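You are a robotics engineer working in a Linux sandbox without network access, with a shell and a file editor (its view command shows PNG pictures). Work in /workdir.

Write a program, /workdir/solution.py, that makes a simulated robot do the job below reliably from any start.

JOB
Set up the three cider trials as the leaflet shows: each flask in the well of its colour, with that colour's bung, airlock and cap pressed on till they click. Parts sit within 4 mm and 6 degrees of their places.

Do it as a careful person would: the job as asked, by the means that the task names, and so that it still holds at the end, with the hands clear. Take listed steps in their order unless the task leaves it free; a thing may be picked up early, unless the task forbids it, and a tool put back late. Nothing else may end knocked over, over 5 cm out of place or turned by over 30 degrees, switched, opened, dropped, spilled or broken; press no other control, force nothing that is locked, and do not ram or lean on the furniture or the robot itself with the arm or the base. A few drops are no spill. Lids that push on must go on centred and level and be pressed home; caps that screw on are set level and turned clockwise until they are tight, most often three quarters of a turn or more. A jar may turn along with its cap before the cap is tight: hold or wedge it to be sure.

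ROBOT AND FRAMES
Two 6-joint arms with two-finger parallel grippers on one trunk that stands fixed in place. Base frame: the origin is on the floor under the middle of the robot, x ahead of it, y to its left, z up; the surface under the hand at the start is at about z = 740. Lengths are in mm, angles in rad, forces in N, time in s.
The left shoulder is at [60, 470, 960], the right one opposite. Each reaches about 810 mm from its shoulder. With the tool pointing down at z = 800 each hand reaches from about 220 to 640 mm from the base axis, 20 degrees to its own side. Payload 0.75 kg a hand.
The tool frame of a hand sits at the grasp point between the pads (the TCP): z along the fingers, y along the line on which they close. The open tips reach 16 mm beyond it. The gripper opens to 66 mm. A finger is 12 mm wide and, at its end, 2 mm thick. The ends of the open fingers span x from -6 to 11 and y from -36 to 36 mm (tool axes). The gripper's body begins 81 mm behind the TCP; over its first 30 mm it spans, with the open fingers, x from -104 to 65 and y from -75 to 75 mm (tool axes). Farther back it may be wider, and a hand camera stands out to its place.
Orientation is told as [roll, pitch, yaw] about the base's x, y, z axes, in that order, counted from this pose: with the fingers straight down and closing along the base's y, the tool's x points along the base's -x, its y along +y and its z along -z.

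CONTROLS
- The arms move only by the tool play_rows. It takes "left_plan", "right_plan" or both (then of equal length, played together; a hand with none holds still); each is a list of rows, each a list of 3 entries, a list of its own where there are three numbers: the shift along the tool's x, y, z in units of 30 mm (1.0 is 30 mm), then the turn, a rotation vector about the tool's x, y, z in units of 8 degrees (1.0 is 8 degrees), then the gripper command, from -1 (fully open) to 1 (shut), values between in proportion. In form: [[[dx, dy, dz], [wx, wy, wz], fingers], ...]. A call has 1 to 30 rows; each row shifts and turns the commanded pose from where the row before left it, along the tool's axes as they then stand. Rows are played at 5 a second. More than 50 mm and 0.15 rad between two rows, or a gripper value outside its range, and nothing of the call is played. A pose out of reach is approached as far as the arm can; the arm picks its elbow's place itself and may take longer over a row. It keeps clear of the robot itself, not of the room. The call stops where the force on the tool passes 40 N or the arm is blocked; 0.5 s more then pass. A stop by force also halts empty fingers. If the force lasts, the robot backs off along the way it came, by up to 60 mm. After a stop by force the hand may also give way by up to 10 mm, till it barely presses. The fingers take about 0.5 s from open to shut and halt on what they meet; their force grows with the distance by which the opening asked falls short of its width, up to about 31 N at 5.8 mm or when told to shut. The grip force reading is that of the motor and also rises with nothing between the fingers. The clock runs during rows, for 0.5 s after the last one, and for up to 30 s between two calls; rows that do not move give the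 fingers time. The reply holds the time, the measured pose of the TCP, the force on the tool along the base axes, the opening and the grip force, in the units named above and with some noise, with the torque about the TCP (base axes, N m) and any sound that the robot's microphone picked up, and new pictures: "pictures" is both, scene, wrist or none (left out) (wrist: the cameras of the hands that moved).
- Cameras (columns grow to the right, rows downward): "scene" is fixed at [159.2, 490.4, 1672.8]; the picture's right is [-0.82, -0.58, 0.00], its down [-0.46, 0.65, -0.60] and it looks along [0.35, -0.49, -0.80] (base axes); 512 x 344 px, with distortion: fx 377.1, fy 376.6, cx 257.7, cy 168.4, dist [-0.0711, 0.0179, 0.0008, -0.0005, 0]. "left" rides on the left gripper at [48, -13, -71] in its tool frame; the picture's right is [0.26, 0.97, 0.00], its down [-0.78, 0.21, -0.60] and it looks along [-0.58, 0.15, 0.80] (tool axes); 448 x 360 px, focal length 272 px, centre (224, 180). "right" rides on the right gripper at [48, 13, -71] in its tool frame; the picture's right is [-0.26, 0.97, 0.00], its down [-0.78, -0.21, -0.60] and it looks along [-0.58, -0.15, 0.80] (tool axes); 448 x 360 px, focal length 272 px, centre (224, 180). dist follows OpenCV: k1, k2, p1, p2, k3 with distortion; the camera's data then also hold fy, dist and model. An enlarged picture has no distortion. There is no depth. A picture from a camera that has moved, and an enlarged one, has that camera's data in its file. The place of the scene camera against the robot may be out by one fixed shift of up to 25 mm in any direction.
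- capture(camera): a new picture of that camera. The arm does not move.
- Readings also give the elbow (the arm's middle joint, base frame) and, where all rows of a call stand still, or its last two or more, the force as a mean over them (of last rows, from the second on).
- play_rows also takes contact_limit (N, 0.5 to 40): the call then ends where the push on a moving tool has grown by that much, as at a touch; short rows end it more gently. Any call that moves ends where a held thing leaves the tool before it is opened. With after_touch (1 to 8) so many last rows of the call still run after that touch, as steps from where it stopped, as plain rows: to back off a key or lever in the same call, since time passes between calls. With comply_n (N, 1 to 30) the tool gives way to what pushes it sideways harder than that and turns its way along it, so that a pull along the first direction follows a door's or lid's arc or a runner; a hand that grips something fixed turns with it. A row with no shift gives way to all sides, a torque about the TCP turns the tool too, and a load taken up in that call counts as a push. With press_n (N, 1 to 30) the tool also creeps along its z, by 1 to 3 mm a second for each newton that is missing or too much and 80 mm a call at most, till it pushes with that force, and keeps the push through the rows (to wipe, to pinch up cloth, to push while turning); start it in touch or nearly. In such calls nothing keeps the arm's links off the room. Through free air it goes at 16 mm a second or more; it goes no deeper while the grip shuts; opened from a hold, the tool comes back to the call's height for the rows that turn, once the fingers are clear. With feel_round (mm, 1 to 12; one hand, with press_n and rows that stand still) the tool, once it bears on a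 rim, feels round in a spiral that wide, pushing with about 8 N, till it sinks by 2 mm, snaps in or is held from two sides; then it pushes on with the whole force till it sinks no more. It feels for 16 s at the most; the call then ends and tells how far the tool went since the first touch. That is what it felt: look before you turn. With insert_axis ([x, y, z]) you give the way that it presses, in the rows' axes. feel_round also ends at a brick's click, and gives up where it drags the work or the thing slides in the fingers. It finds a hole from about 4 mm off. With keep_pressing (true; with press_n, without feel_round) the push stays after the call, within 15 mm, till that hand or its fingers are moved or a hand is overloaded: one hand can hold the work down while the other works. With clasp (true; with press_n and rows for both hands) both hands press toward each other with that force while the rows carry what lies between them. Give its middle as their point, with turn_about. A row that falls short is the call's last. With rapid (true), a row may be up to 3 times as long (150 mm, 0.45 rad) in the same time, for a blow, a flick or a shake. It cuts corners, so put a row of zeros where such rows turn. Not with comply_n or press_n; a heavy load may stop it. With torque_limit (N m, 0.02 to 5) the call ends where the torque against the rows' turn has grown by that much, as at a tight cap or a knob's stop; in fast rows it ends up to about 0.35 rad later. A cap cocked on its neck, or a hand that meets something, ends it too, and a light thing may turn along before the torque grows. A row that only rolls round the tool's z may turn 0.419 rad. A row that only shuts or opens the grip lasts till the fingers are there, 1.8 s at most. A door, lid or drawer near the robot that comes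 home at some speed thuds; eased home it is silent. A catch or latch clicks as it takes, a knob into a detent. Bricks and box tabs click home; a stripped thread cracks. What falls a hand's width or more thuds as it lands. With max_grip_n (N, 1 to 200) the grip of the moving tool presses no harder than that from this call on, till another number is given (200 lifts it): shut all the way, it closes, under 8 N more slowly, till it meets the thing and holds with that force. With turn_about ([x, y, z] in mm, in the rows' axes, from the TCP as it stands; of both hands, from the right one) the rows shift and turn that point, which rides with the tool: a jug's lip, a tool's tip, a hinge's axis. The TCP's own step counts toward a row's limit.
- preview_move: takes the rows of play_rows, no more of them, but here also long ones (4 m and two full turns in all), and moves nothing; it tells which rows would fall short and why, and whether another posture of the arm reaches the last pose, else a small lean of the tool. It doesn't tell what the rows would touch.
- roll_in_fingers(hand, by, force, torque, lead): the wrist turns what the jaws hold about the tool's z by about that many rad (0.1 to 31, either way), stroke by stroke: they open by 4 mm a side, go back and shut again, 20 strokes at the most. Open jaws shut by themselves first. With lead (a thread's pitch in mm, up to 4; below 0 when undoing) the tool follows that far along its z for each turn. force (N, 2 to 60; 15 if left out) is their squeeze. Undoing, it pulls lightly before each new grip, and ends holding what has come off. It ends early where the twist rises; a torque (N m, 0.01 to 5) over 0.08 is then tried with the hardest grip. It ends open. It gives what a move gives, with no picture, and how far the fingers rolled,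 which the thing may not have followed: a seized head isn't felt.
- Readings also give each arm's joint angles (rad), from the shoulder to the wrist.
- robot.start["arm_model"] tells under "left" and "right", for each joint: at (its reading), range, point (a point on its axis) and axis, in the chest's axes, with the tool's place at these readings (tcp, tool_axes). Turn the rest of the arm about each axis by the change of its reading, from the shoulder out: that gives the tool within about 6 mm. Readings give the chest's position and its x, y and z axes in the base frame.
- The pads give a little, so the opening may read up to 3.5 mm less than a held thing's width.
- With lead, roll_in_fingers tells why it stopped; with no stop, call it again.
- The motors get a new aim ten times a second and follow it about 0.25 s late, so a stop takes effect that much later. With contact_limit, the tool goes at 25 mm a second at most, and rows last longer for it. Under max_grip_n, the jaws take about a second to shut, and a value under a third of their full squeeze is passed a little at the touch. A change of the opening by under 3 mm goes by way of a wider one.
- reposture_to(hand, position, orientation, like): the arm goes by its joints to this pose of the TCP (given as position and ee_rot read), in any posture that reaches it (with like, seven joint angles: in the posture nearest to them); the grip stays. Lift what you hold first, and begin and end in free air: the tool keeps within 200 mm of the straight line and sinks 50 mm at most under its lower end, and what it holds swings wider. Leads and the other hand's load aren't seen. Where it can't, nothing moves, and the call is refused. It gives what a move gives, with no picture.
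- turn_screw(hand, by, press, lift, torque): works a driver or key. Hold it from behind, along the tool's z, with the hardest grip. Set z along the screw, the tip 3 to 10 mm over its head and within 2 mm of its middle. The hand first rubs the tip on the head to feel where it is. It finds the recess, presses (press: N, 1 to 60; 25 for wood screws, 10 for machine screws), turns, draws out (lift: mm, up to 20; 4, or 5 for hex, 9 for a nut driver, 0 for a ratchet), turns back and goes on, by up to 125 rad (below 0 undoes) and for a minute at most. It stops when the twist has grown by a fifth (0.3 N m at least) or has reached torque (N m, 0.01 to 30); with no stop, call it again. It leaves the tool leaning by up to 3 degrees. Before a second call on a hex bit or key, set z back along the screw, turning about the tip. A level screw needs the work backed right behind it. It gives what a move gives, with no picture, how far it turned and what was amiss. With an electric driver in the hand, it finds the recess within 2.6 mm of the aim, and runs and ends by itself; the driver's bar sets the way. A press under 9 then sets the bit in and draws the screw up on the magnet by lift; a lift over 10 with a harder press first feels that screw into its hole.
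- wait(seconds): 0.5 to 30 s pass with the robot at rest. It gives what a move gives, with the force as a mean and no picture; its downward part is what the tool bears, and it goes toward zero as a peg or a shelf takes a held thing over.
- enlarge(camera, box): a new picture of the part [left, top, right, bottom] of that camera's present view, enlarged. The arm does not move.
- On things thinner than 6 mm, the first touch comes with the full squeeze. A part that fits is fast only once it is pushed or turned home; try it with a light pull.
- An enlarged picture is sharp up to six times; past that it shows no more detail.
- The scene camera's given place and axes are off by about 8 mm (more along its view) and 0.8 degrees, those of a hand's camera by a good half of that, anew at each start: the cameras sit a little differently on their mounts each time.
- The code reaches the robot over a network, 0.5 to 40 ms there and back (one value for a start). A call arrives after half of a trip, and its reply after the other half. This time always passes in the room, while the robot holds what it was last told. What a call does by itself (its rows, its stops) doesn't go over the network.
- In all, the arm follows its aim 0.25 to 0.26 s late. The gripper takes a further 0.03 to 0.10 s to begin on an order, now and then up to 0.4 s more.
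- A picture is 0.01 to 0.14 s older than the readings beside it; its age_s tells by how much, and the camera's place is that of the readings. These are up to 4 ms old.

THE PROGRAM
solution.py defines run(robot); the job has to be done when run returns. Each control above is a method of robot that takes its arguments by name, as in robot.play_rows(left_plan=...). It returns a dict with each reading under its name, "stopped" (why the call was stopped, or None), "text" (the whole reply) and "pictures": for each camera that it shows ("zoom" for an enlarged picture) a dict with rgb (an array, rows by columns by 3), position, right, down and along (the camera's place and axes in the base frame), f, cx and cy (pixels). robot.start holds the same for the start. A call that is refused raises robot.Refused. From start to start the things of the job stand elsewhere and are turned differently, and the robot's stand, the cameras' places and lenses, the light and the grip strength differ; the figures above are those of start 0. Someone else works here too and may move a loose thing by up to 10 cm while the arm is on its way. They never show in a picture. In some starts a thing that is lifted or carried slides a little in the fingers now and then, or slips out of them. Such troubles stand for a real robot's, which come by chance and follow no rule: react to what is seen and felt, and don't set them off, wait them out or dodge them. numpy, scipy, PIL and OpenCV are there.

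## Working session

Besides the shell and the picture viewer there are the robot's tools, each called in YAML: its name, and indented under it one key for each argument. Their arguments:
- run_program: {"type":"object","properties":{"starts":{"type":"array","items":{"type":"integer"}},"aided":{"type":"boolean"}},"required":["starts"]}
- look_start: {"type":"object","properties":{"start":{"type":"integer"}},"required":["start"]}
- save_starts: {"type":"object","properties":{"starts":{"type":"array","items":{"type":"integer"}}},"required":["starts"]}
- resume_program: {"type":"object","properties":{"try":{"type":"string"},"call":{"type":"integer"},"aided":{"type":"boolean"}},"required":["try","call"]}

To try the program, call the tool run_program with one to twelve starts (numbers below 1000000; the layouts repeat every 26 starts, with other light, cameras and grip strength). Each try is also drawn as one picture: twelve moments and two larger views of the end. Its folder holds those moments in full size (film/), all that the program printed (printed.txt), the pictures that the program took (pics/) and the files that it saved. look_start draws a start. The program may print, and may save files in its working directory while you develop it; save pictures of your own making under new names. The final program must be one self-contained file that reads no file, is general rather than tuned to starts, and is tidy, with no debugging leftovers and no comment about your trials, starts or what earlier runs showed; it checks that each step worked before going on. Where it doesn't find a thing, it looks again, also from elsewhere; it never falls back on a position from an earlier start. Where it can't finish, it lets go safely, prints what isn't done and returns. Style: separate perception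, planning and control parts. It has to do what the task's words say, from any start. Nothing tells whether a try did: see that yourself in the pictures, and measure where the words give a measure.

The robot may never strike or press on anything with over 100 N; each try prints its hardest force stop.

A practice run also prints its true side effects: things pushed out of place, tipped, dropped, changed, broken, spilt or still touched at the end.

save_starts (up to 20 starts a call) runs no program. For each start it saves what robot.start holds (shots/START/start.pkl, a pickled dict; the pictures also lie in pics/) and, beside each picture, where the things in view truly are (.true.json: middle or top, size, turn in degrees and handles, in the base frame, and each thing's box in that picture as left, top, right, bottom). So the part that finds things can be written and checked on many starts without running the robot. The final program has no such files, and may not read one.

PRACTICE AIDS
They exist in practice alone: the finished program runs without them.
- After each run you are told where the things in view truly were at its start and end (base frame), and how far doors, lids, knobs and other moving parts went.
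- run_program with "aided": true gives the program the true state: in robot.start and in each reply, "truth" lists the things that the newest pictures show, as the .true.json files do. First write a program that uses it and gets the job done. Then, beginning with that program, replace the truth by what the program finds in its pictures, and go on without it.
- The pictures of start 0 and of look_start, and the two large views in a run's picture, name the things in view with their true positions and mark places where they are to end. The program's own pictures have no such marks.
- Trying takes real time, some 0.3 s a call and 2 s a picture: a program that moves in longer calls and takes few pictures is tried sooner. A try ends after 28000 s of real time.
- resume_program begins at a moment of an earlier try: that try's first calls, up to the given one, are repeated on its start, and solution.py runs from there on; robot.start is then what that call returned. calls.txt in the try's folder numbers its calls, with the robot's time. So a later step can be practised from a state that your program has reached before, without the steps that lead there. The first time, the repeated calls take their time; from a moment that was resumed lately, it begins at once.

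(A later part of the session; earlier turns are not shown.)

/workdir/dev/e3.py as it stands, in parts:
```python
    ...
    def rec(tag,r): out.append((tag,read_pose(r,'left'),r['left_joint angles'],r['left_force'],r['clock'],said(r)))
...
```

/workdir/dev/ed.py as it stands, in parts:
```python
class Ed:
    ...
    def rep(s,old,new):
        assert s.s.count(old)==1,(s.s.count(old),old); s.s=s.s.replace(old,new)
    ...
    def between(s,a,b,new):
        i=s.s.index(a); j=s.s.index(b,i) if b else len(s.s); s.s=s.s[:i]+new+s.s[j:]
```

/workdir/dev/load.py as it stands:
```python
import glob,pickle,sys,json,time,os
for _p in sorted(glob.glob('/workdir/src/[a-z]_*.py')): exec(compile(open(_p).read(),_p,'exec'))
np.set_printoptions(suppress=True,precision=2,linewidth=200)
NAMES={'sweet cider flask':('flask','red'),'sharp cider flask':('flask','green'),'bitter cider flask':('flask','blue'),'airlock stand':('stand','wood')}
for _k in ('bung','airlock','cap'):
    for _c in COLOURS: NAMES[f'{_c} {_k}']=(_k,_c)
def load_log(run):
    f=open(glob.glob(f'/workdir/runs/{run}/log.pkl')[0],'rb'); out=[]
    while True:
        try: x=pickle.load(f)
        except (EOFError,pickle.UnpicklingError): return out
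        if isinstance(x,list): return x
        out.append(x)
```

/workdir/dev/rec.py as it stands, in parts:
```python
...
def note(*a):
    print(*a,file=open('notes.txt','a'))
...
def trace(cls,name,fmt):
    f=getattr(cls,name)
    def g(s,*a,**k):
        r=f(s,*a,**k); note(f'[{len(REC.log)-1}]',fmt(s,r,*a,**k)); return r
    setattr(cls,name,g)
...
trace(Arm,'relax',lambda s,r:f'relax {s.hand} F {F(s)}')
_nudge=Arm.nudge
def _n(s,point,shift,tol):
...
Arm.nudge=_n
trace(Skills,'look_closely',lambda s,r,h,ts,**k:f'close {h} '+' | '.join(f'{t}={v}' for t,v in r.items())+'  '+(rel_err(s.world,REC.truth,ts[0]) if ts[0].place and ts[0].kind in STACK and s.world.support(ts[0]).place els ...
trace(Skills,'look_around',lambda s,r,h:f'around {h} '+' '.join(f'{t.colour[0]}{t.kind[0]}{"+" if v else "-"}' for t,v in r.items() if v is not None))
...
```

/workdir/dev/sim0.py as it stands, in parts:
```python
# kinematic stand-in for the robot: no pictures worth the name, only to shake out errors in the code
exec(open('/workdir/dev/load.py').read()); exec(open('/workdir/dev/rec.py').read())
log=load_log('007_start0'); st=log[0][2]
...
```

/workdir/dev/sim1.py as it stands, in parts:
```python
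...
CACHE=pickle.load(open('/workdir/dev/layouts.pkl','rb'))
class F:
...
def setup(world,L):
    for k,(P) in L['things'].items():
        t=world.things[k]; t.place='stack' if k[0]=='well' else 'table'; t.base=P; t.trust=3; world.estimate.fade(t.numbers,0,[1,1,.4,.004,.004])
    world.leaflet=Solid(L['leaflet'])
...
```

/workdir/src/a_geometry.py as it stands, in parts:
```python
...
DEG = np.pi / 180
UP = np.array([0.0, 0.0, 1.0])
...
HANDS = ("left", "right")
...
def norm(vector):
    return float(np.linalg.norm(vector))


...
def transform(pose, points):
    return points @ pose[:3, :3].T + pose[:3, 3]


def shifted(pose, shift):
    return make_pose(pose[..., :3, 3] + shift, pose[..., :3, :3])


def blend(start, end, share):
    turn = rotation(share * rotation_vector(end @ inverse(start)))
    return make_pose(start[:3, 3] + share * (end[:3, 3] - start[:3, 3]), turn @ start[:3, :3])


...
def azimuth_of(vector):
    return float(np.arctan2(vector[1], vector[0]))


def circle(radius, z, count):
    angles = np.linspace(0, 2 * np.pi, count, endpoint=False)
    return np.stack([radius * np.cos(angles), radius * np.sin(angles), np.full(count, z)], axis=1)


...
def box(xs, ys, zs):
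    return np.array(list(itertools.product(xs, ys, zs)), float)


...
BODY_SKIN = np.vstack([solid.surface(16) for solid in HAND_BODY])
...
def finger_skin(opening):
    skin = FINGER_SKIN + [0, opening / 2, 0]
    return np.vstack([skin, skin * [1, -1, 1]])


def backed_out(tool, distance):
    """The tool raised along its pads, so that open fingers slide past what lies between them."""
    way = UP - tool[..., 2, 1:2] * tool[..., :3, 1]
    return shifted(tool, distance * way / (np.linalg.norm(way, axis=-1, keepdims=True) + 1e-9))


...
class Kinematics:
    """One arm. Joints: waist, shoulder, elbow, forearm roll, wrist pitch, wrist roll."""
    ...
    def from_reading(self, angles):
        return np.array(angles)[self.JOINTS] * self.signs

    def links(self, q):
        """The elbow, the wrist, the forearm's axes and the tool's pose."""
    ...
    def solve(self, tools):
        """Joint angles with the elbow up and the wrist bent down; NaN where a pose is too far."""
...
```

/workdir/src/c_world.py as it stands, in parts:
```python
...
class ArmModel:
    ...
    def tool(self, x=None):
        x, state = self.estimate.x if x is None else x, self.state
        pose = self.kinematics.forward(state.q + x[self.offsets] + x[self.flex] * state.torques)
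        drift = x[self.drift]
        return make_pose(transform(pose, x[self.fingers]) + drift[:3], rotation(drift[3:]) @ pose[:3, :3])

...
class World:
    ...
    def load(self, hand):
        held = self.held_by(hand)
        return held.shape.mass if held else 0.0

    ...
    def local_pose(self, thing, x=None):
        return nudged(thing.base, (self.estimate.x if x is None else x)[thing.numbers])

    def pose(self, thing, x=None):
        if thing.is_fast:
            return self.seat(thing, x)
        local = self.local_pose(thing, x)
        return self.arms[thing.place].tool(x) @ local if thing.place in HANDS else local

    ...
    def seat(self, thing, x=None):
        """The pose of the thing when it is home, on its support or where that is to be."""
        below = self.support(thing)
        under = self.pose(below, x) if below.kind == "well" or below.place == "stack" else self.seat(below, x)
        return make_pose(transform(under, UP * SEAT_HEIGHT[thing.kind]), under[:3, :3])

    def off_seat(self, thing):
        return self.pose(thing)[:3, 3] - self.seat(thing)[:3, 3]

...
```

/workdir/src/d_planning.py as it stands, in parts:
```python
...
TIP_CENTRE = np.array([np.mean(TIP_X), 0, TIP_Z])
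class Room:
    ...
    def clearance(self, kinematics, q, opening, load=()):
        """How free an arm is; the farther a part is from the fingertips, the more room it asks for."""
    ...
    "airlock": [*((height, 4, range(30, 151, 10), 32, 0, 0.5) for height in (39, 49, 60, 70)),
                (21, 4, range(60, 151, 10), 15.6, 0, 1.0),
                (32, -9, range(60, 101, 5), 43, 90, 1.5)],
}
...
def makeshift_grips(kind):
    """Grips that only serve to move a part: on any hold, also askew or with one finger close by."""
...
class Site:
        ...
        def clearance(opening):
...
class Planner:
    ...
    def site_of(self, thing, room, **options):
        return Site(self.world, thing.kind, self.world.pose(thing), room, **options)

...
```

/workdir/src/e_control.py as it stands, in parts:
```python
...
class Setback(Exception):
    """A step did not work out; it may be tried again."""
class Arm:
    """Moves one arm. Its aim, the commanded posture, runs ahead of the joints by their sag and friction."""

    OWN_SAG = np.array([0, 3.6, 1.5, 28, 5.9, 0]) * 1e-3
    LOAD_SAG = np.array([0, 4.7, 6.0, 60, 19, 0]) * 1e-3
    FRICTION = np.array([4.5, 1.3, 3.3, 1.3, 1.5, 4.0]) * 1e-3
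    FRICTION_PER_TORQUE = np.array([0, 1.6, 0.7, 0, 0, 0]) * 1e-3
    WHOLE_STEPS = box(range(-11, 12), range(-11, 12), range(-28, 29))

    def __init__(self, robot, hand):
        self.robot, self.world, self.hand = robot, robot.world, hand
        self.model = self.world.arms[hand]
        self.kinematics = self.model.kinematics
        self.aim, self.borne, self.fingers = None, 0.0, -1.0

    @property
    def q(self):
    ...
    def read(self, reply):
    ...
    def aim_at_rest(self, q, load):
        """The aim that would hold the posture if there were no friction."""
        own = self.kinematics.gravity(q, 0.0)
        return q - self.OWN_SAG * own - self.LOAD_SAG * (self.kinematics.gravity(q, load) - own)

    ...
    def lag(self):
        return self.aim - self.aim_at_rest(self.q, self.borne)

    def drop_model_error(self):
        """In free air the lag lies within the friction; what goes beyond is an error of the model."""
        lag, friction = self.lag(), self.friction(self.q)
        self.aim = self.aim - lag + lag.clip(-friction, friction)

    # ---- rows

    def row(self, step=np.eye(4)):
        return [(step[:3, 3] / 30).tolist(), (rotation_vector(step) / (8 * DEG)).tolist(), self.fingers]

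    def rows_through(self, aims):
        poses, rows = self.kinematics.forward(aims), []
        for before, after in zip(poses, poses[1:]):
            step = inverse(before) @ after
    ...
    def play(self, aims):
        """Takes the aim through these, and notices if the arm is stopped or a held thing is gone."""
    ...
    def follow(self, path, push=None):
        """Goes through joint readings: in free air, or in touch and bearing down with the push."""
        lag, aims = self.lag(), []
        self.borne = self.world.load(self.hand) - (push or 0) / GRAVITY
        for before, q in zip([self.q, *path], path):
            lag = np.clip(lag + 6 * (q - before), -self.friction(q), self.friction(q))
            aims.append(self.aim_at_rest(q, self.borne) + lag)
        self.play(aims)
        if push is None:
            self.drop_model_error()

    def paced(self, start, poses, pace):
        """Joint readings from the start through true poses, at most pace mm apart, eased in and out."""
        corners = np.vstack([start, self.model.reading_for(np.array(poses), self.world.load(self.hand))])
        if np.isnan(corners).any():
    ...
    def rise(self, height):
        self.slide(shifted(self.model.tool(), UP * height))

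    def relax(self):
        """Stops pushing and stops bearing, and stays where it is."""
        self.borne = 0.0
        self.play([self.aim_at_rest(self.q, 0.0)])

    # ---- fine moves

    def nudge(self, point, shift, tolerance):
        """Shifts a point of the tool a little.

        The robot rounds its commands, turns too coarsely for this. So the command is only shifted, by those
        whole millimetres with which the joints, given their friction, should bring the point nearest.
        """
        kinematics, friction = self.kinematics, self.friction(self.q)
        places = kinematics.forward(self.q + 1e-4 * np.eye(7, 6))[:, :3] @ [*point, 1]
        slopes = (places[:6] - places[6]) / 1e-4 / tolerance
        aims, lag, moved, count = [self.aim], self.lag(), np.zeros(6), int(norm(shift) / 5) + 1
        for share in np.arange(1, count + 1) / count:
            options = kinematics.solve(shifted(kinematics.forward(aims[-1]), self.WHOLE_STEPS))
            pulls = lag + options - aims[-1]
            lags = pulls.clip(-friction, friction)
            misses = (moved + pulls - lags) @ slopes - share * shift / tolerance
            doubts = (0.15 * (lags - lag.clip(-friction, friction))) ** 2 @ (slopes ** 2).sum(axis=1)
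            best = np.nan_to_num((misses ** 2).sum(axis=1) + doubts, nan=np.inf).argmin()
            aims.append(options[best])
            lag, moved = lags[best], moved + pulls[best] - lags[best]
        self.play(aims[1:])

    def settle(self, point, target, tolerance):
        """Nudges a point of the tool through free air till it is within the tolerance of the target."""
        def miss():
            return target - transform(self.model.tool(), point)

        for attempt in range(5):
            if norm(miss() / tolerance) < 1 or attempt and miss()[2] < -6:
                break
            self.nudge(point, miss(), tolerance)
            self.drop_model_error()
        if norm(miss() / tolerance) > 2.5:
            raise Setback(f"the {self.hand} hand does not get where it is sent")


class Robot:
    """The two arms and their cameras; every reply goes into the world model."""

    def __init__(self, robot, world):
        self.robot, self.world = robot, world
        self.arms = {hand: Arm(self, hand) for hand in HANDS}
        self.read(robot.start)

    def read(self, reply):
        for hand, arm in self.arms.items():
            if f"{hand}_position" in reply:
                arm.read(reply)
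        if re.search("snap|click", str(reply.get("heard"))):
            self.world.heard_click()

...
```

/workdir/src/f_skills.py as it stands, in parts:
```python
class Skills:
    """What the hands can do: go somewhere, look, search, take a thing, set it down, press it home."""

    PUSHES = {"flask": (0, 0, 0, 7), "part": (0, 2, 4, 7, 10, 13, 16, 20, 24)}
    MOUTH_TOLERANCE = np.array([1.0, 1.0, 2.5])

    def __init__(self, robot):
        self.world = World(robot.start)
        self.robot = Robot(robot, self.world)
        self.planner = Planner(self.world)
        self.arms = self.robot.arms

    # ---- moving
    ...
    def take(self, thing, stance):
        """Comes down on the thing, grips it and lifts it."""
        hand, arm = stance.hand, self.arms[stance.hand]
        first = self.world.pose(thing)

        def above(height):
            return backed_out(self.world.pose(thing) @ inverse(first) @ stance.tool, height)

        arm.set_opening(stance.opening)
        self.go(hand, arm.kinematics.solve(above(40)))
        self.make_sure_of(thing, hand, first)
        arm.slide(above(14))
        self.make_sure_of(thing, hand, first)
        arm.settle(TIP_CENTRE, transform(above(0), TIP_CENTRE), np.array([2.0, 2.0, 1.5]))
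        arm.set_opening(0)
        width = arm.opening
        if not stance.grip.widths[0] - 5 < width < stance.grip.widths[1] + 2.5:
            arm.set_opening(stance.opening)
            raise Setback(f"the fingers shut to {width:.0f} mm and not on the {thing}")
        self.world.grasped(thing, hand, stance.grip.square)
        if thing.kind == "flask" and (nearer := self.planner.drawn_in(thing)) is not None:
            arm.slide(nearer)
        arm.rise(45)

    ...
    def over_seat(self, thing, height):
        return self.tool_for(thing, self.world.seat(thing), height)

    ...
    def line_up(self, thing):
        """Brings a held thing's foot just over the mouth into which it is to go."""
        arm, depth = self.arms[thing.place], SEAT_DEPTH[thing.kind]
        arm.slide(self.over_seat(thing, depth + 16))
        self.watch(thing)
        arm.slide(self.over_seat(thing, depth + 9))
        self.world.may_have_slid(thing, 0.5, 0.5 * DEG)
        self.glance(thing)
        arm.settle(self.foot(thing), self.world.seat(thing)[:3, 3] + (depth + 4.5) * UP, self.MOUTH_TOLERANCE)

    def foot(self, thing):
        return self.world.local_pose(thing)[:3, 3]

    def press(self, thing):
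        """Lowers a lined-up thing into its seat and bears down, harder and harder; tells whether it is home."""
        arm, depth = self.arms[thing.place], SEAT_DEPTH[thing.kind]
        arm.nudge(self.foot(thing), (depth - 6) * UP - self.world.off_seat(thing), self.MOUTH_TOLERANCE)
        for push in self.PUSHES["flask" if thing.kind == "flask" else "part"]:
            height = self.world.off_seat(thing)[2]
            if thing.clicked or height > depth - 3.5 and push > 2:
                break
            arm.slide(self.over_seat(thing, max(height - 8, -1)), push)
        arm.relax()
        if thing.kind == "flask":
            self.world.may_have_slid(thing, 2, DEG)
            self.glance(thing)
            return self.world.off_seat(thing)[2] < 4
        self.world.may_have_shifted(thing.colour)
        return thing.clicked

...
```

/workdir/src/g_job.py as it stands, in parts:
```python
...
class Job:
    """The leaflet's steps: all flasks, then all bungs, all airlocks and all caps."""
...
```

```bash
cd /workdir; cat > dev/q5.py <<'EOF'
exec(open('/workdir/dev/load.py').read())
np.set_printoptions(precision=1,formatter={'float':lambda v:f'{v:6.1f}'})
run=sys.argv[1]
out=pickle.load(open(f'runs/{run}/ramp.pkl','rb')); st=load_log(run)[0][2]; k=Kinematics(st['arm_model']['left'],np.array(st['chest position']))
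q0=k.from_reading(out[0][2]); print(q0)
for i,b in enumerate(out):
    q=k.from_reading(b[2]); w=k.links(q)[1]
    print(i,b[0],((q-q0)*1e3).round().astype(int)[[1,2,4]],b[1][[0,2],3],f'span {norm(w-k.shoulder):.2f}')
EOF
python dev/q5.py 021_start14
```

```text
[  -0.0    0.8    0.6    0.0    0.6    0.0]
0 same [0 0 0] [ 801.0 1077.7] span 595.53
1 same [ 0 -1  0] [ 801.6 1077.0] span 595.59
2 same [  6 -13   7] [ 801.8 1077.4] span 596.24
3 same [ 4 -6  3] [ 801.9 1076.9] span 595.86
4 same [ 4 -6  3] [ 801.9 1076.8] span 595.86
5 same [-3  6 -4] [ 801.0 1077.1] span 595.20
6 x-.1 [ 2 -6  3] [ 801.6 1077.9] span 595.86
7 x-.1 [-6 13 -5] [ 800.5 1077.5] span 594.80
8 x-.1 [-3  7 -5] [ 801.0 1077.1] span 595.14
9 x-.1 [-1  2  0] [ 801.1 1077.5] span 595.42
10 x-.1 [ 4 -6  3] [ 801.7 1077.3] span 595.86
11 x-.1 [-1  4 -4] [ 801.2 1077.0] span 595.31
12 x-.1 [-1  4 -2] [ 801.2 1076.9] span 595.31
13 x-.1 [-3  9 -5] [ 800.9 1076.7] span 595.03
14 x-.1 [-8 14 -7] [ 800.5 1077.4] span 594.74
15 x-.1 [-3  6 -4] [ 801.0 1077.4] span 595.20
16 x-.1 [-5  6 -2] [ 800.7 1078.1] span 595.20
17 x-.1 [-1  4 -4] [ 801.2 1077.0] span 595.31
18 x-.1 [-12  20  -9] [ 799.9 1077.8] span 594.39
19 x-.1 [-10  20  -9] [ 800.1 1077.5] span 594.39
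20 x-.1 [-17  35 -18] [ 799.2 1076.3] span 593.50
21 x-.1 [ -8  20 -11] [ 800.3 1076.3] span 594.39
22 x-.1 [-5  7 -4] [ 800.6 1077.9] span 595.14
23 x-.1 [-8 14 -5] [ 800.3 1077.6] span 594.74
24 x-.1 [-6  9 -4] [ 800.4 1078.1] span 595.03
25 x-.1 [-6 11 -5] [ 800.4 1077.6] span 594.91
26 x-.1 [-15  28 -12] [ 799.4 1077.5] span 593.92
27 x-.1 [-12  20  -9] [ 799.8 1078.0] span 594.39
28 x-.1 [-13  25  -9] [ 799.3 1078.0] span 594.10
29 x-.1 [-17  30 -12] [ 799.4 1077.5] span 593.80
30 x-.1 [-22  41 -18] [ 798.5 1077.7] span 593.13
31 x-.1 [-24  42 -18] [ 798.2 1078.4] span 593.07
32 x-.1 [-19  32 -12] [ 798.7 1078.5] span 593.68
33 x-.1 [-15  27 -11] [ 799.4 1077.8] span 593.98
34 x-.1 [-20  35 -14] [ 798.5 1078.1] span 593.50
35 x-.1 [-12  21  -9] [ 799.8 1078.1] span 594.33
36 z-.25 [-20  35 -14] [ 798.9 1078.0] span 593.50
37 z-.25 [-20  35 -16] [ 798.8 1077.8] span 593.50
38 z-.25 [-19  35 -16] [ 799.2 1077.0] span 593.50
39 z-.25 [-15  28 -12] [ 799.5 1077.3] span 593.92
40 z-.25 [-20  41 -19] [ 798.9 1077.1] span 593.13
41 z-.25 [-20  42 -21] [ 799.0 1076.3] span 593.07
42 z-.25 [-19  39 -18] [ 799.1 1076.6] span 593.25
43 z-.25 [-17  35 -18] [ 799.3 1076.4] span 593.50
44 z-.25 [-13  30 -14] [ 799.7 1076.2] span 593.80
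45 z-.25 [-17  37 -18] [ 799.3 1076.0] span 593.38
46 z-.25 [-24  51 -26] [ 798.5 1076.2] span 592.51
47 z-.25 [-22  49 -26] [ 798.9 1075.4] span 592.63
48 z-.25 [-24  53 -30] [ 798.8 1075.2] span 592.38
49 z-.25 [-33  69 -35] [ 797.8 1075.5] span 591.35
50 z-.25 [-26  55 -30] [ 798.5 1075.6] span 592.25
51 z-.25 [-22  49 -28] [ 799.0 1075.2] span 592.63
52 z-.25 [-20  49 -28] [ 799.2 1074.2] span 592.63
53 z-.25 [-29  69 -38] [ 798.1 1073.8] span 591.35
54 z-.25 [-24  58 -33] [ 798.9 1073.7] span 592.06
55 z-.25 [-22  56 -35] [ 799.3 1073.1] span 592.19
56 xbig [-13  41 -26] [ 800.1 1072.9] span 593.13
57 xbig [-15  39 -25] [ 799.9 1073.6] span 593.25
58 xbig [-15  41 -23] [ 799.8 1074.0] span 593.13
59 xbig [-13  32 -18] [ 799.9 1075.1] span 593.68
60 xbig [-17  42 -25] [ 799.9 1074.0] span 593.07
61 xbig [ -8  27 -18] [ 800.7 1074.1] span 593.98
62 xbig [-12  35 -23] [ 800.3 1073.6] span 593.50
63 xbig [ -8  28 -19] [ 800.7 1073.3] span 593.92
```

```bash
cd /workdir; cp -r src dev/src_bak3; cat > /tmp/e.py <<'EOF'
exec(open('/workdir/dev/ed.py').read())
with Ed('e') as e:
    e.rep('''    WHOLE_STEPS = box(range(-11, 12), range(-11, 12), range(-28, 29))
''','''    RUN_INS = circle(2.2, 0, 12)
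''')
    e.between('    def drop_model_error(self):','    # ---- rows','')
    e.rep('''        self.play(aims)
        if push is None:
            self.drop_model_error()
''','''        self.play(aims)
        if push is None:
            # A joint that has just run trails by its friction, any other by no more; the rest is the model's error.
            friction = self.friction(self.q)
            lag = np.where(np.abs(lag) > 0.9 * friction, lag, self.lag().clip(-friction, friction))
            self.aim = self.aim_at_rest(self.q, self.borne) + lag
''')
    e.between('    # ---- fine moves','class Robot:','''    # ---- fine moves

    def run_in(self, goal):
        """A pose a little above the goal, from which waist, shoulder and elbow all have some way to run."""
        starts = shifted(backed_out(goal, 6), self.RUN_INS)
        q = self.kinematics.solve(goal)
        per_millimetre = np.linalg.norm(self.kinematics.solve(shifted(goal, np.eye(3))) - q, axis=0)
        strokes = (np.abs(self.kinematics.solve(starts) - q) / per_millimetre)[:, :3].min(axis=1)
        return starts[np.nan_to_num(strokes).argmax()]

    def settle(self, goal, point, tolerance):
        """Comes down to a true pose till a point of the tool is within the tolerance of its place there.

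        Each try takes the same run-in, so that friction holds the joints back alike and the miss can be made good.
        """
        start = self.run_in(goal)
        for attempt in range(4):
            path = self.paced(self.q, [start], pace=12)
            self.follow(path + path[-1:] + self.paced(path[-1], [blend(start, goal, 0.65)], pace=12)
                        + self.paced(path[-1], [goal], pace=12))
            miss = transform(goal, point) - transform(self.model.tool(), point)
            if norm(miss / tolerance) < 1 or attempt and miss[2] < -5:
                break
        if norm(miss / tolerance) > 2.5:
            raise Setback(f"the {self.hand} hand does not get where it is sent")


''')
with Ed('f') as e:
    e.rep('arm.settle(TIP_CENTRE, transform(above(0), TIP_CENTRE), np.array([2.0, 2.0, 1.5]))','arm.settle(above(0), TIP_CENTRE, np.array([2.0, 2.0, 1.8]))')
    e.rep('arm.settle(self.foot(thing), self.world.seat(thing)[:3, 3] + (depth + 4.5) * UP, self.MOUTH_TOLERANCE)','arm.settle(self.over_seat(thing, depth + 4), self.world.local_pose(thing)[:3, 3], self.MOUTH_TOLERANCE)')
    e.rep('''    def foot(self, thing):
        return self.world.local_pose(thing)[:3, 3]

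''','')
    e.rep('''        arm.nudge(self.foot(thing), (depth - 6) * UP - self.world.off_seat(thing), self.MOUTH_TOLERANCE)
''','')
    e.rep('PUSHES = {"flask": (0, 0, 0, 7), "part": (0, 2, 4, 7, 10, 13, 16, 20, 24)}','PUSHES = {"flask": (0, 0, 0, 0, 7), "part": (0, 0, 2, 4, 7, 10, 13, 16, 20, 24)}')
    e.rep('MOUTH_TOLERANCE = np.array([1.0, 1.0, 2.5])','MOUTH_TOLERANCE = np.array([1.1, 1.1, 2.5])')
EOF
python /tmp/e.py; cat dev/ed.py; python - <<'EOF'
s=open('/workdir/dev/rec.py').read()
a=s.index('_nudge=Arm.nudge'); b=s.index("trace(Skills,'look_closely'")
s=s[:a]+'''_settle,_follow=Arm.settle,Arm.follow
def _n(s,goal,point,tol):
    def f(s,*a):
        _follow(s,*a); note(f'[{len(REC.log)-1}] settle {s.hand} miss {transform(s.model.tool(),point)-transform(goal,point)} F {F(s)} bend {s.q[2]-s.kinematics.crank:.2f}')
    Arm.follow=f
    try: _settle(s,goal,point,tol)
    finally: Arm.follow=_follow
Arm.settle=_n
'''+s[b:]
open('/workdir/dev/rec.py','w').write(s)
EOF
cat dev/sim1.py; cat /tmp/t.py
```

```text
class Ed:
    def __init__(s,n): import glob; s.p=glob.glob(f'/workdir/src/{n}_*.py')[0] if len(n)==1 else n; s.s=open(s.p).read()
    def __enter__(s): return s
    def __exit__(s,t,*a):
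        if t is None: open(s.p,'w').write(s.s)
    def rep(s,old,new):
        assert s.s.count(old)==1,(s.s.count(old),old); s.s=s.s.replace(old,new)
    def all(s,old,new):
        assert old in s.s,old; s.s=s.s.replace(old,new)
    def between(s,a,b,new):
        i=s.s.index(a); j=s.s.index(b,i) if b else len(s.s); s.s=s.s[:i]+new+s.s[j:]
# offline planner test: a perfect robot, the world set from the truth, no pictures
exec(open('/workdir/dev/load.py').read())
import traceback
st=load_log('007_start0')[0][2] if not os.path.exists('/workdir/dev/st0.pkl') else pickle.load(open('/workdir/dev/st0.pkl','rb')); pickle.dump(st,open('/workdir/dev/st0.pkl','wb'))
CACHE=pickle.load(open('/workdir/dev/layouts.pkl','rb'))
class F:
    Refused=ValueError
    def __init__(s): s.start=st; s.k={h:Kinematics(st['arm_model'][h],np.array(st['chest position'])) for h in HANDS}; s.T={h:read_pose(st,h) for h in HANDS}; s.n=0; s.calls=0; s.op={h:66 for h in HANDS}
    def play_rows(s,**k):
        r=dict(stopped=None,text=''); s.calls+=1
        for h in HANDS:
            for d,w,g in k.get(h+'_plan',[]): s.T[h]=s.T[h]@make_pose(np.array(d)*30,rotation(np.array(w)*8*DEG)); s.n+=1; s.op[h]=max((1-g)*33,s.width)
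            r[h+'_position']=s.T[h][:3,3]; r[h+'_ee_rot']=Rotation.from_matrix(s.T[h][:3,:3]@FINGERS_DOWN).as_euler('xyz'); q=np.zeros(7); q[Kinematics.JOINTS]=s.k[h].solve(s.T[h])*s.k[h].signs
            r[h+'_joint angles']=q; r[h+'_opening']=s.op[h]; r[h+'_force']=[0,0,0]
            held=s.world.held_by(h)
            if held and held.kind!='flask' and norm(s.world.off_seat(held))<2: r['heard']='snap'
        return r
Arm.OWN_SAG=Arm.LOAD_SAG=Arm.FRICTION_PER_TORQUE=np.zeros(6); Arm.FRICTION=np.zeros(6)+1e-6; Arm.WHOLE_STEPS=box(range(-5,6),range(-5,6),range(-6,7))
Skills.look_closely=lambda s,h,ts,**k:dict.fromkeys(ts,True); Skills.look_around=lambda s,h:dict.fromkeys(s.world.things.values(),True); Skills.make_sure_of=lambda *a:None
OUT=[]
def tr(cls,name,f):
    g=getattr(cls,name)
    def h(s,*a,**k):
        f(s,*a,**k)
        try: return g(s,*a,**k)
        except Setback as e:
            if not getattr(e,'n',0): OUT.append(f'!{e}'); e.n=1
            raise
    setattr(cls,name,h)
def _take(s,t,stn): R.width=stn.grip.widths[0]; OUT.append(f'{t.colour[0]}{t.kind[0]}{stn.hand[0].upper()}{stn.cost:.1f}'+('' if stn.grip.square else f'[w{R.width:.0f}]'))
tr(Skills,'take',_take); tr(Skills,'set_down',lambda s,t,x:OUT.append(f'>T{x.cost:.1f}')); tr(Skills,'put_home',lambda s,t,x:OUT.append(f'>{x.cost:.1f}')); tr(Job,'install',lambda *a:0); tr(Job,'bring_forward',lambda *a:0)
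_ptv=Planner.path_to_view
def ptv(s,h,ts,*a,**k):
    r=_ptv(s,h,ts,*a,**k)
    if r is None: OUT.append('(noview%d)'%len(ts))
    return r
Planner.path_to_view=ptv
_di=Planner.drawn_in
def di(s,f):
    r=_di(s,f)
    if r is not None: OUT.append('(drag)')
    return r
Planner.drawn_in=di
def setup(world,L):
    for k,(P) in L['things'].items():
        t=world.things[k]; t.place='stack' if k[0]=='well' else 'table'; t.base=P; t.trust=3; world.estimate.fade(t.numbers,0,[1,1,.4,.004,.004])
    world.leaflet=Solid(L['leaflet'])
if __name__=='__main__':
  for n in map(int,sys.argv[1:]):
    R=F(); R.width=0; job=Job(R); R.world=job.world; setup(job.world,CACHE[n]); OUT.clear(); t0=time.time()
    def sv(s=job.skills):
        for h in HANDS: s.park(h)
    job.skills.survey=sv
    try: job.do(); job.finish()
    except Exception: traceback.print_exc()
    print(n,f'{time.time()-t0:.0f}s',R.calls,R.n,' '.join(OUT).replace(' >','>')[:700],flush=True)
import time; t0=time.time()
exec(open('/workdir/dev/sim1.py').read().split("if __name__")[0])
from collections import Counter
for n in sorted(CACHE):
    R=F(); job=Job(R); w=job.world; setup(w,CACHE[n]); pl=job.planner
    for th in w.known(*PARTS):
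        t0=time.time(); tr=pl.pick_up(th)
        if not tr or tr.cost>2.5:
            s=tr and tr.take
            print(n,th,f'{time.time()-t0:.1f}s',s and (s.hand,round(s.cost,1),np.array(s.grip.widths),round(s.opening),round(s.grip.cost,1),'clear',round(pl.room(without=[th]).clearance(w.arms[s.hand].kinematics,s.q,s.opening),1),s.q))
```

```bash
cd /workdir; cat > /tmp/e.py <<'EOF'
exec(open('/workdir/dev/ed.py').read())
with Ed('d') as e:
    e.rep('''                (21, 4, range(60, 151, 10), 15.6, 0, 1.0),
                (32, -9, range(60, 101, 5), 43, 90, 1.5)],''','''                (21, 4, range(60, 151, 10), 15.6, 0, 1.0),
                (32, -9, range(60, 101, 5), 43, 90, 15)],''')
EOF
python /tmp/e.py; OMP_NUM_THREADS=1 python /tmp/t.py
```

```text
0 red airlock 1.6s ('right', np.float64(10.6), array([32.  , 42.99]), 66, np.float64(3.8), 'clear', np.float64(-4.2), array([0.64, 1.17, 0.78, 0.21, 0.41, 0.03]))
9 red airlock 2.3s ('right', np.float64(7.2), array([15.6, 18.1]), 38, np.float64(1.7), 'clear', np.float64(-2.6), array([ 0.69,  1.17,  0.76,  0.42,  0.58, -0.08]))
9 blue airlock 0.3s ('left', np.float64(14.1), array([15.6 , 17.18]), 25, np.float64(2.8), 'clear', np.float64(-7.0), array([-0.55,  1.18,  0.84, -0.91,  0.39,  2.05]))
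9 blue cap 2.0s ('left', np.float64(6.0), array([39.  , 39.22]), 51, np.float64(0.6), 'clear', np.float64(-2.4), array([-0.7 ,  1.18,  0.61,  0.09,  1.1 ,  2.46]))
12 green airlock 3.0s ('left', np.float64(7.0), array([32.  , 33.09]), 45, np.float64(0.7), 'clear', np.float64(-3.5), array([-0.57,  1.15,  0.81, -0.64,  0.62,  0.74]))
12 red airlock 0.2s ('left', np.float64(3.3), array([15.6, 15.6]), 28, np.float64(1.0), 'clear', np.float64(9.3), array([-0.33,  1.15,  0.84, -0.14,  0.37, -1.39]))
16 red airlock 0.2s ('left', np.float64(15.6), array([43.  , 44.71]), 66, np.float64(15.2), 'clear', np.float64(15.5), array([-0.58,  1.18,  0.73,  0.26,  0.46, -0.35]))
20 red airlock 1.5s ('left', np.float64(4.2), array([32.  , 33.09]), 45, np.float64(0.7), 'clear', np.float64(0.1), array([-0.56,  1.19,  0.71, -0.18,  0.56,  0.45]))
```

```bash
cd /workdir; grep -n "blue_airlock" -A32 runs/019_start9/notes.txt | sed -n 1,45p | cut -c1-200
```

```text
62:CHECKPOINT 71_fw_blue_airlock after call 71
63-[73] travel left n=2 to [642.  59. 821.] z [ 0.69 -0.18 -0.71] off [2.47 2.91 2.56] [ 0.   -0.11  0.58]
64-[74] around left ra+ ba+ bc+
65-[75] close left blue airlock=True  blue airlock: est-true [7.22 0.   1.97] tilt est 87.5 true 90 over seat [ 154.52  170.99 -124.7 ] true rel [ 293. -256.    2.] est rel [ 292.24 -255.47    3.21]
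66-take blue airlock left cost 3.34 widths [43.   52.73] sq False q [-0.69  1.16  0.78  0.29  0.41 -0.43] open 66 at [656.  62. 756.] z [ 0.63 -0.37 -0.69]
67-[76] open left 66 -> 66.1
68-[78] travel left n=2 to [635.  34. 817.] z [ 0.62 -0.37 -0.69] off [ 2.55  3.06 -0.78] [ 0.23  0.09 -0.2 ]
69-[80] slide left off [ 3.04  4.4  -2.13] [-0.32  0.09  0.6 ] F [-5.2  5.1  1.8] push None
70-[82] nudge left [ -2.57  -4.82 -12.96] miss [-1.01 -0.72 -0.28] F [-3.5  3.8  1.2]
71-[83] open left 0 -> 0.1
72-[84] open left 66 -> 66.2
73-[84] SETBACK in take: the fingers shut to 0 mm and not on the blue airlock
74-[85] slide left off [ 0.61 -0.92 -0.54] [-0.26 -0.    0.05] F [ 6.2 -4.9 -2.5] push None
75-=== forward blue airlock t=224s
76:CHECKPOINT 85_fw_blue_airlock after call 85
77-[86] travel left n=2 to [639.  48. 818.] z [ 0.69 -0.18 -0.7 ] off [-0.21  0.2  -0.6 ] [-0.01 -0.24 -0.01]
78-[87] around left ra+ ba+ bc+
79-[88] close left blue airlock=True  blue airlock: est-true [7.25 0.2  1.54] tilt est 87.7 true 90 over seat [ 155.88  159.4  -125.03] true rel [ 295. -268.    2.] est rel [ 294.14 -267.25    2.79]
80-[90] travel left n=1 to [ 330.  498. 1058.] z [ 0.   -0.01 -1.  ] off [-0.11 -1.64 -2.28] [-0.3  -0.06 -0.5 ]
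81-[92] travel right n=1 to [611.   3. 811.] z [ 0.61  0.35 -0.71] off [-0.99  0.14  2.76] [ 0.02 -0.07 -0.03]
82-[93] around right rb+ ra+ ba+
83-[94] close right blue airlock=True  blue airlock: est-true [6.92 0.27 1.87] tilt est 87.6 true 90 over seat [ 155.75  159.43 -124.8 ] true rel [ 295. -268.    2.] est rel [ 293.82 -267.21    3.13]
84-[96] travel right n=1 to [ 332. -501. 1057.] z [-0. -0. -1.] off [ 1.73 -0.62 -2.68] [-0.06  0.18  0.12]
85-[98] travel left n=1 to [643.  42. 817.] z [ 0.49 -0.5  -0.72] off [-3.71  0.12 -2.77] [0.19 0.72 0.15]
86-[99] around left ra+ ba+ bc+
87-[100] close left blue airlock=True  blue airlock: est-true [6.69 0.34 2.42] tilt est 86.8 true 90 over seat [ 155.7   159.23 -124.75] true rel [ 295. -268.    2.] est rel [ 293.73 -267.27    3.69]
88-take blue airlock left cost 3.25 widths [43.   44.33] sq False q [-0.69  1.2   0.7   0.28  0.44 -0.26] open 66 at [658.  50. 756.] z [ 0.63 -0.37 -0.69]
89-[101] open left 66 -> 66.2
90-[102] travel left n=2 to [634.  19. 816.] z [ 0.63 -0.38 -0.68] off [ 1.14 -0.1  -1.22] [-0.64  0.04  0.18]
91-[104] slide left off [ 0.3  -0.86 -1.65] [-0.15  0.24 -0.13] F [-4.3  5.   0.5] push None
92-[106] nudge left [  1.59   1.77 -12.81] miss [ 0.28 -0.58 -0.73] F [ 0.6 -0.8  1.2]
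93-[107] open left 0 -> 0.0
94-[108] open left 66 -> 65.8
95-[108] SETBACK in take: the fingers shut to 0 mm and not on the blue airlock
96-[109] slide left off [ 0.18  0.43 -3.95] [-0.32  0.5   0.57] F [ 6.  -5.8 -2.2] push None
97-=== forward blue airlock t=295s
98:CHECKPOINT 109_fw_blue_airlock after call 109
99-[110] travel left n=1 to [ 333.  500. 1057.] z [-0.  0. -1.] off [ 3.1  -0.09 -3.21] [ 0.15  0.18 -0.24]
100-[112] travel right n=1 to [613.   3. 811.] z [ 0.62  0.35 -0.71] off [1.29 0.13 2.6 ] [-0.25 -0.31 -0.18]
101-[113] around right rb+ ra+ ba+
102-[114] close right blue airlock=True  blue airlock: est-true [6.8  1.86 0.04] tilt est 89.3 true 90 over seat [ 193.9   144.74 -125.51] true rel [ 333. -284.    2.] est rel [ 331.59 -281.78    1.3 
103-=== forward red airlock t=312s
104-CHECKPOINT 114_fw_red_airlock after call 114
105-[116] travel right n=1 to [ 331. -500. 1053.] z [ 0.    0.01 -1.  ] off [ 1.19 -0.49 -7.03] [ 0.55 -0.19  0.22]
106-[118] travel left n=1 to [572.  21. 802.] z [ 0.71 -0.01 -0.7 ] off [-1.08  0.08  5.02] [-0.1  -0.24 -0.42]
```

```bash
cd /workdir; cat > /tmp/t2.py <<'EOF'
exec(open('/workdir/dev/sim1.py').read().split("if __name__")[0])
for n,c in ((16,'red'),(9,'blue'),(9,'red'),(0,'red')):
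    R=F(); job=Job(R); w=job.world; setup(w,CACHE[n]); pl=job.planner; th=w.things['airlock',c]; P=w.pose(th)
    print(n,c,P[:3,3],azimuth_of(P[:3,2])/DEG,[ (round(norm((P[:3,3]+P[:3,2]*38-w.arms[h].kinematics.shoulder)[:2])),round(azimuth_of(P[:3,3]+P[:3,2]*38-w.arms[h].kinematics.shoulder)/DEG)) for h in HANDS])
    room=pl.room(without=[th]); G=makeshift_grips('airlock'); site=pl.site_of(th,room,grips=G,least_clearance=-7.0)
    for h in HANDS:
      for wd in (15.6,32):
        rows=[]
        for i,g in enumerate(G):
            if g.widths[0]!=wd: continue
            for s in np.nonzero(np.isfinite(site.costs[h][i]))[0]:
                T=site.tools[i,s]; q=site.postures[h][i,s]
                rows.append((transform(T,finger_skin(g.opening))[:,2].min()-740,transform(T,BODY_SKIN)[:,2].min()-740,room.clearance(w.arms[h].kinematics,q,g.opening),site.costs[h][i,s],np.arccos(-T[2,2])/DEG,T[2,1],g.opening,*q[[1,2,4]]))
        rows.sort(reverse=True); print(' ',h,wd,len(rows)); 
        for r in rows[:3]: print('    ',np.array(r))
EOF
OMP_NUM_THREADS=1 python /tmp/t2.py
```

```text
16 red [709.46 134.72 756.  ] -113.9986904634878 [(734, -30), (853, 42)]
  left 15.6 7
     [ -1.33  -5.85 -12.9    7.63  60.5   -0.87  30.63   1.19   0.92   0.32]
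     [ -5.26  -9.92 -13.92   8.42  60.5   -0.84  35.76   1.2    0.92   0.32]
     [ -5.67  -8.46 -12.76   6.13  60.5   -0.87  34.63   1.2    0.93   0.32]
  left 32 7
     [ -3.57  -8.19 -12.19   7.75  61.98   0.84  44.07   1.2    0.91   0.33]
     [ -5.5   13.46 -10.54   7.13  52.5    0.69  50.53   1.2    0.81   0.26]
     [ -5.51  11.74 -12.26   6.71  52.5    0.69  45.56   1.19   0.83   0.24]
  right 15.6 0
  right 32 0
9 blue [649.62  61.76 756.  ] -104.662925315788 [(731, -37), (763, 40)]
  left 15.6 106
     [ 4.58 25.72 -9.28  4.7  45.86  0.71 23.6   1.19  0.77  0.41]
     [ 4.58 24.64 -8.21  4.89 45.86 -0.71 23.6   1.17  0.8   0.39]
     [  4.25  27.35 -10.91   5.26  45.86  -0.72  25.48   1.18   0.79   0.4 ]
  left 32 172
     [  0.49  -0.98 -14.55   4.5   52.24  -0.31  51.55   1.2    0.82   0.37]
     [  0.18  16.47 -14.13   5.95  52.24   0.31  47.55   1.2    0.81   0.37]
     [  0.18  -1.92 -14.27   6.02  52.24  -0.31  47.55   1.2    0.84   0.36]
  right 15.6 0
  right 32 8
     [  8.99 -10.98 -18.69   4.83  56.17  -0.04  43.99   1.2    0.87   0.27]
     [  6.15 -11.62 -18.98   5.63  56.17  -0.19  45.85   1.2    0.87   0.27]
     [  3.66  -9.29 -19.49   6.43  56.17  -0.32  46.54   1.2    0.87   0.27]
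9 red [560.01   0.53 756.  ] 50.84689724850418 [(684, -40), (724, 44)]
  left 15.6 600
     [ 6.84 58.55 -5.56  3.68 30.    0.5  23.6   1.14  0.75  0.73]
     [ 6.84 58.55 -6.23  3.69 30.   -0.5  23.6   1.13  0.75  0.73]
     [ 6.18 54.26 -3.64  3.83 31.47  0.5  23.6   1.14  0.74  0.75]
  left 32 3681
     [  4.04  21.31 -11.21   6.78  52.24   0.31  53.75   1.19   0.82   0.76]
     [  4.04   2.92 -11.24   6.67  52.24  -0.31  53.75   1.2    0.82   0.76]
     [ 3.76 57.65 -3.61  4.99 31.47  0.36 45.93  1.17  0.69  0.79]
  right 15.6 1031
     [ 9.91 44.65 -5.31  2.82 40.    0.   23.6   1.15  0.8   0.52]
     [ 9.91 44.65 -7.39  1.31 40.    0.   27.6   1.14  0.8   0.51]
     [ 9.91 44.65 -8.17  2.81 40.    0.   23.6   1.14  0.81  0.51]
  right 32 816
     [  9.83   6.69 -18.35   1.61  50.     0.    44.     1.2    0.81   0.29]
     [  9.83   6.69 -18.35   3.25  50.     0.    40.     1.15   0.91   0.25]
     [  9.83   6.69 -18.35   3.1   50.     0.    40.     1.2    0.81   0.3 ]
0 red [615.57 -63.15 756.  ] 67.67759025250604 [(757, -41), (721, 38)]
  left 15.6 0
  left 32 0
  right 15.6 747
     [  9.93   7.27 -19.47   2.25  60.     0.    27.6    1.19   0.91   0.6 ]
     [  9.93   7.27 -19.47   3.76  60.     0.    23.6    1.18   0.93   0.6 ]
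     [  9.93   7.27 -19.47   3.74  60.     0.    23.6    1.2    0.9    0.61]
  right 32 778
     [  9.76   5.49 -19.49   3.01  50.41  -0.    40.41   1.2    0.8    0.51]
     [  9.63  23.47 -11.53   3.26  51.62   0.01  41.48   1.17   0.86   0.39]
     [  9.63   2.03 -19.27   3.45  51.62  -0.01  41.48   1.16   0.9    0.37]
```

```bash
cd /workdir; cat dev/top.py | head -30; ls runs/019_start9/pics | head -50 | tr '\n' ' '
```

```text
# top view of a layout's model, optionally with a hand
exec(open('/workdir/dev/sim1.py').read().split("if __name__")[0])
def top(w,extra=(),k=0.8,title=''):
    im=np.full((int(700*k),int(1100*k),3),200,np.uint8)
    P=lambda p:np.column_stack([(650-p[:,1])*k,(900-p[:,0])*k]).astype(np.int32)
    def poly(c,col,fill=True):
        h=cv2.convexHull(P(c)); (cv2.fillConvexPoly(im,h,col) if fill else cv2.polylines(im,[h],True,col))
    for s in w.furniture(): poly(s.corners,(150,170,190))
    C=dict(red=(0,0,220),green=(0,160,0),blue=(220,80,0),wood=(80,140,190))
    for t in w.known():
        for s in w.solids_of(t): poly(s.corners,C[t.colour],t.kind!='flask')
    for s in extra: poly(s.corners,(0,0,0),False)
    for h in HANDS: cv2.circle(im,tuple(P(w.arms[h].kinematics.shoulder[None])[0].tolist()),int(742*k),(90,90,90))
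    cv2.putText(im,title,(5,20),0,0.7,(0,0,0),2); return im
if __name__=='__main__':
    ims=[]
    for n in map(int,sys.argv[1:]):
        job=Job(F()); setup(job.world,CACHE[n]); ims.append(top(job.world,k=0.55,title=str(n)))
    ims+=[ims[0]*0]*(-len(ims)%3); cv2.imwrite('/workdir/dev/m.png',np.vstack([np.hstack(ims[i:i+3]) for i in range(0,len(ims),3)]))
000_left.json 000_left.png 000_right.json 000_right.png 000_scene.json 000_scene.png 008_left.json 008_left.png 010_left.json 010_left.png 012_left.json 012_left.png 015_left.json 015_left.png 017_left.json 017_left.png 020_left.json 020_left.png 022_right.json 022_right.png 024_right.json 024_right.png 028_right.json 028_right.png 031_right.json 031_right.png 033_right.json 033_right.png 036_right.json 036_right.png 039_left.json 039_left.png 041_right.json 041_right.png 044_left.json 044_left.png 046_left.json 046_left.png 049_right.json 049_right.png 050_zoom.json 050_zoom.png 052_left.json 052_left.png 055_right.json 055_right.png 056_zoom.json 056_zoom.png 059_right.json 059_right.png 
```

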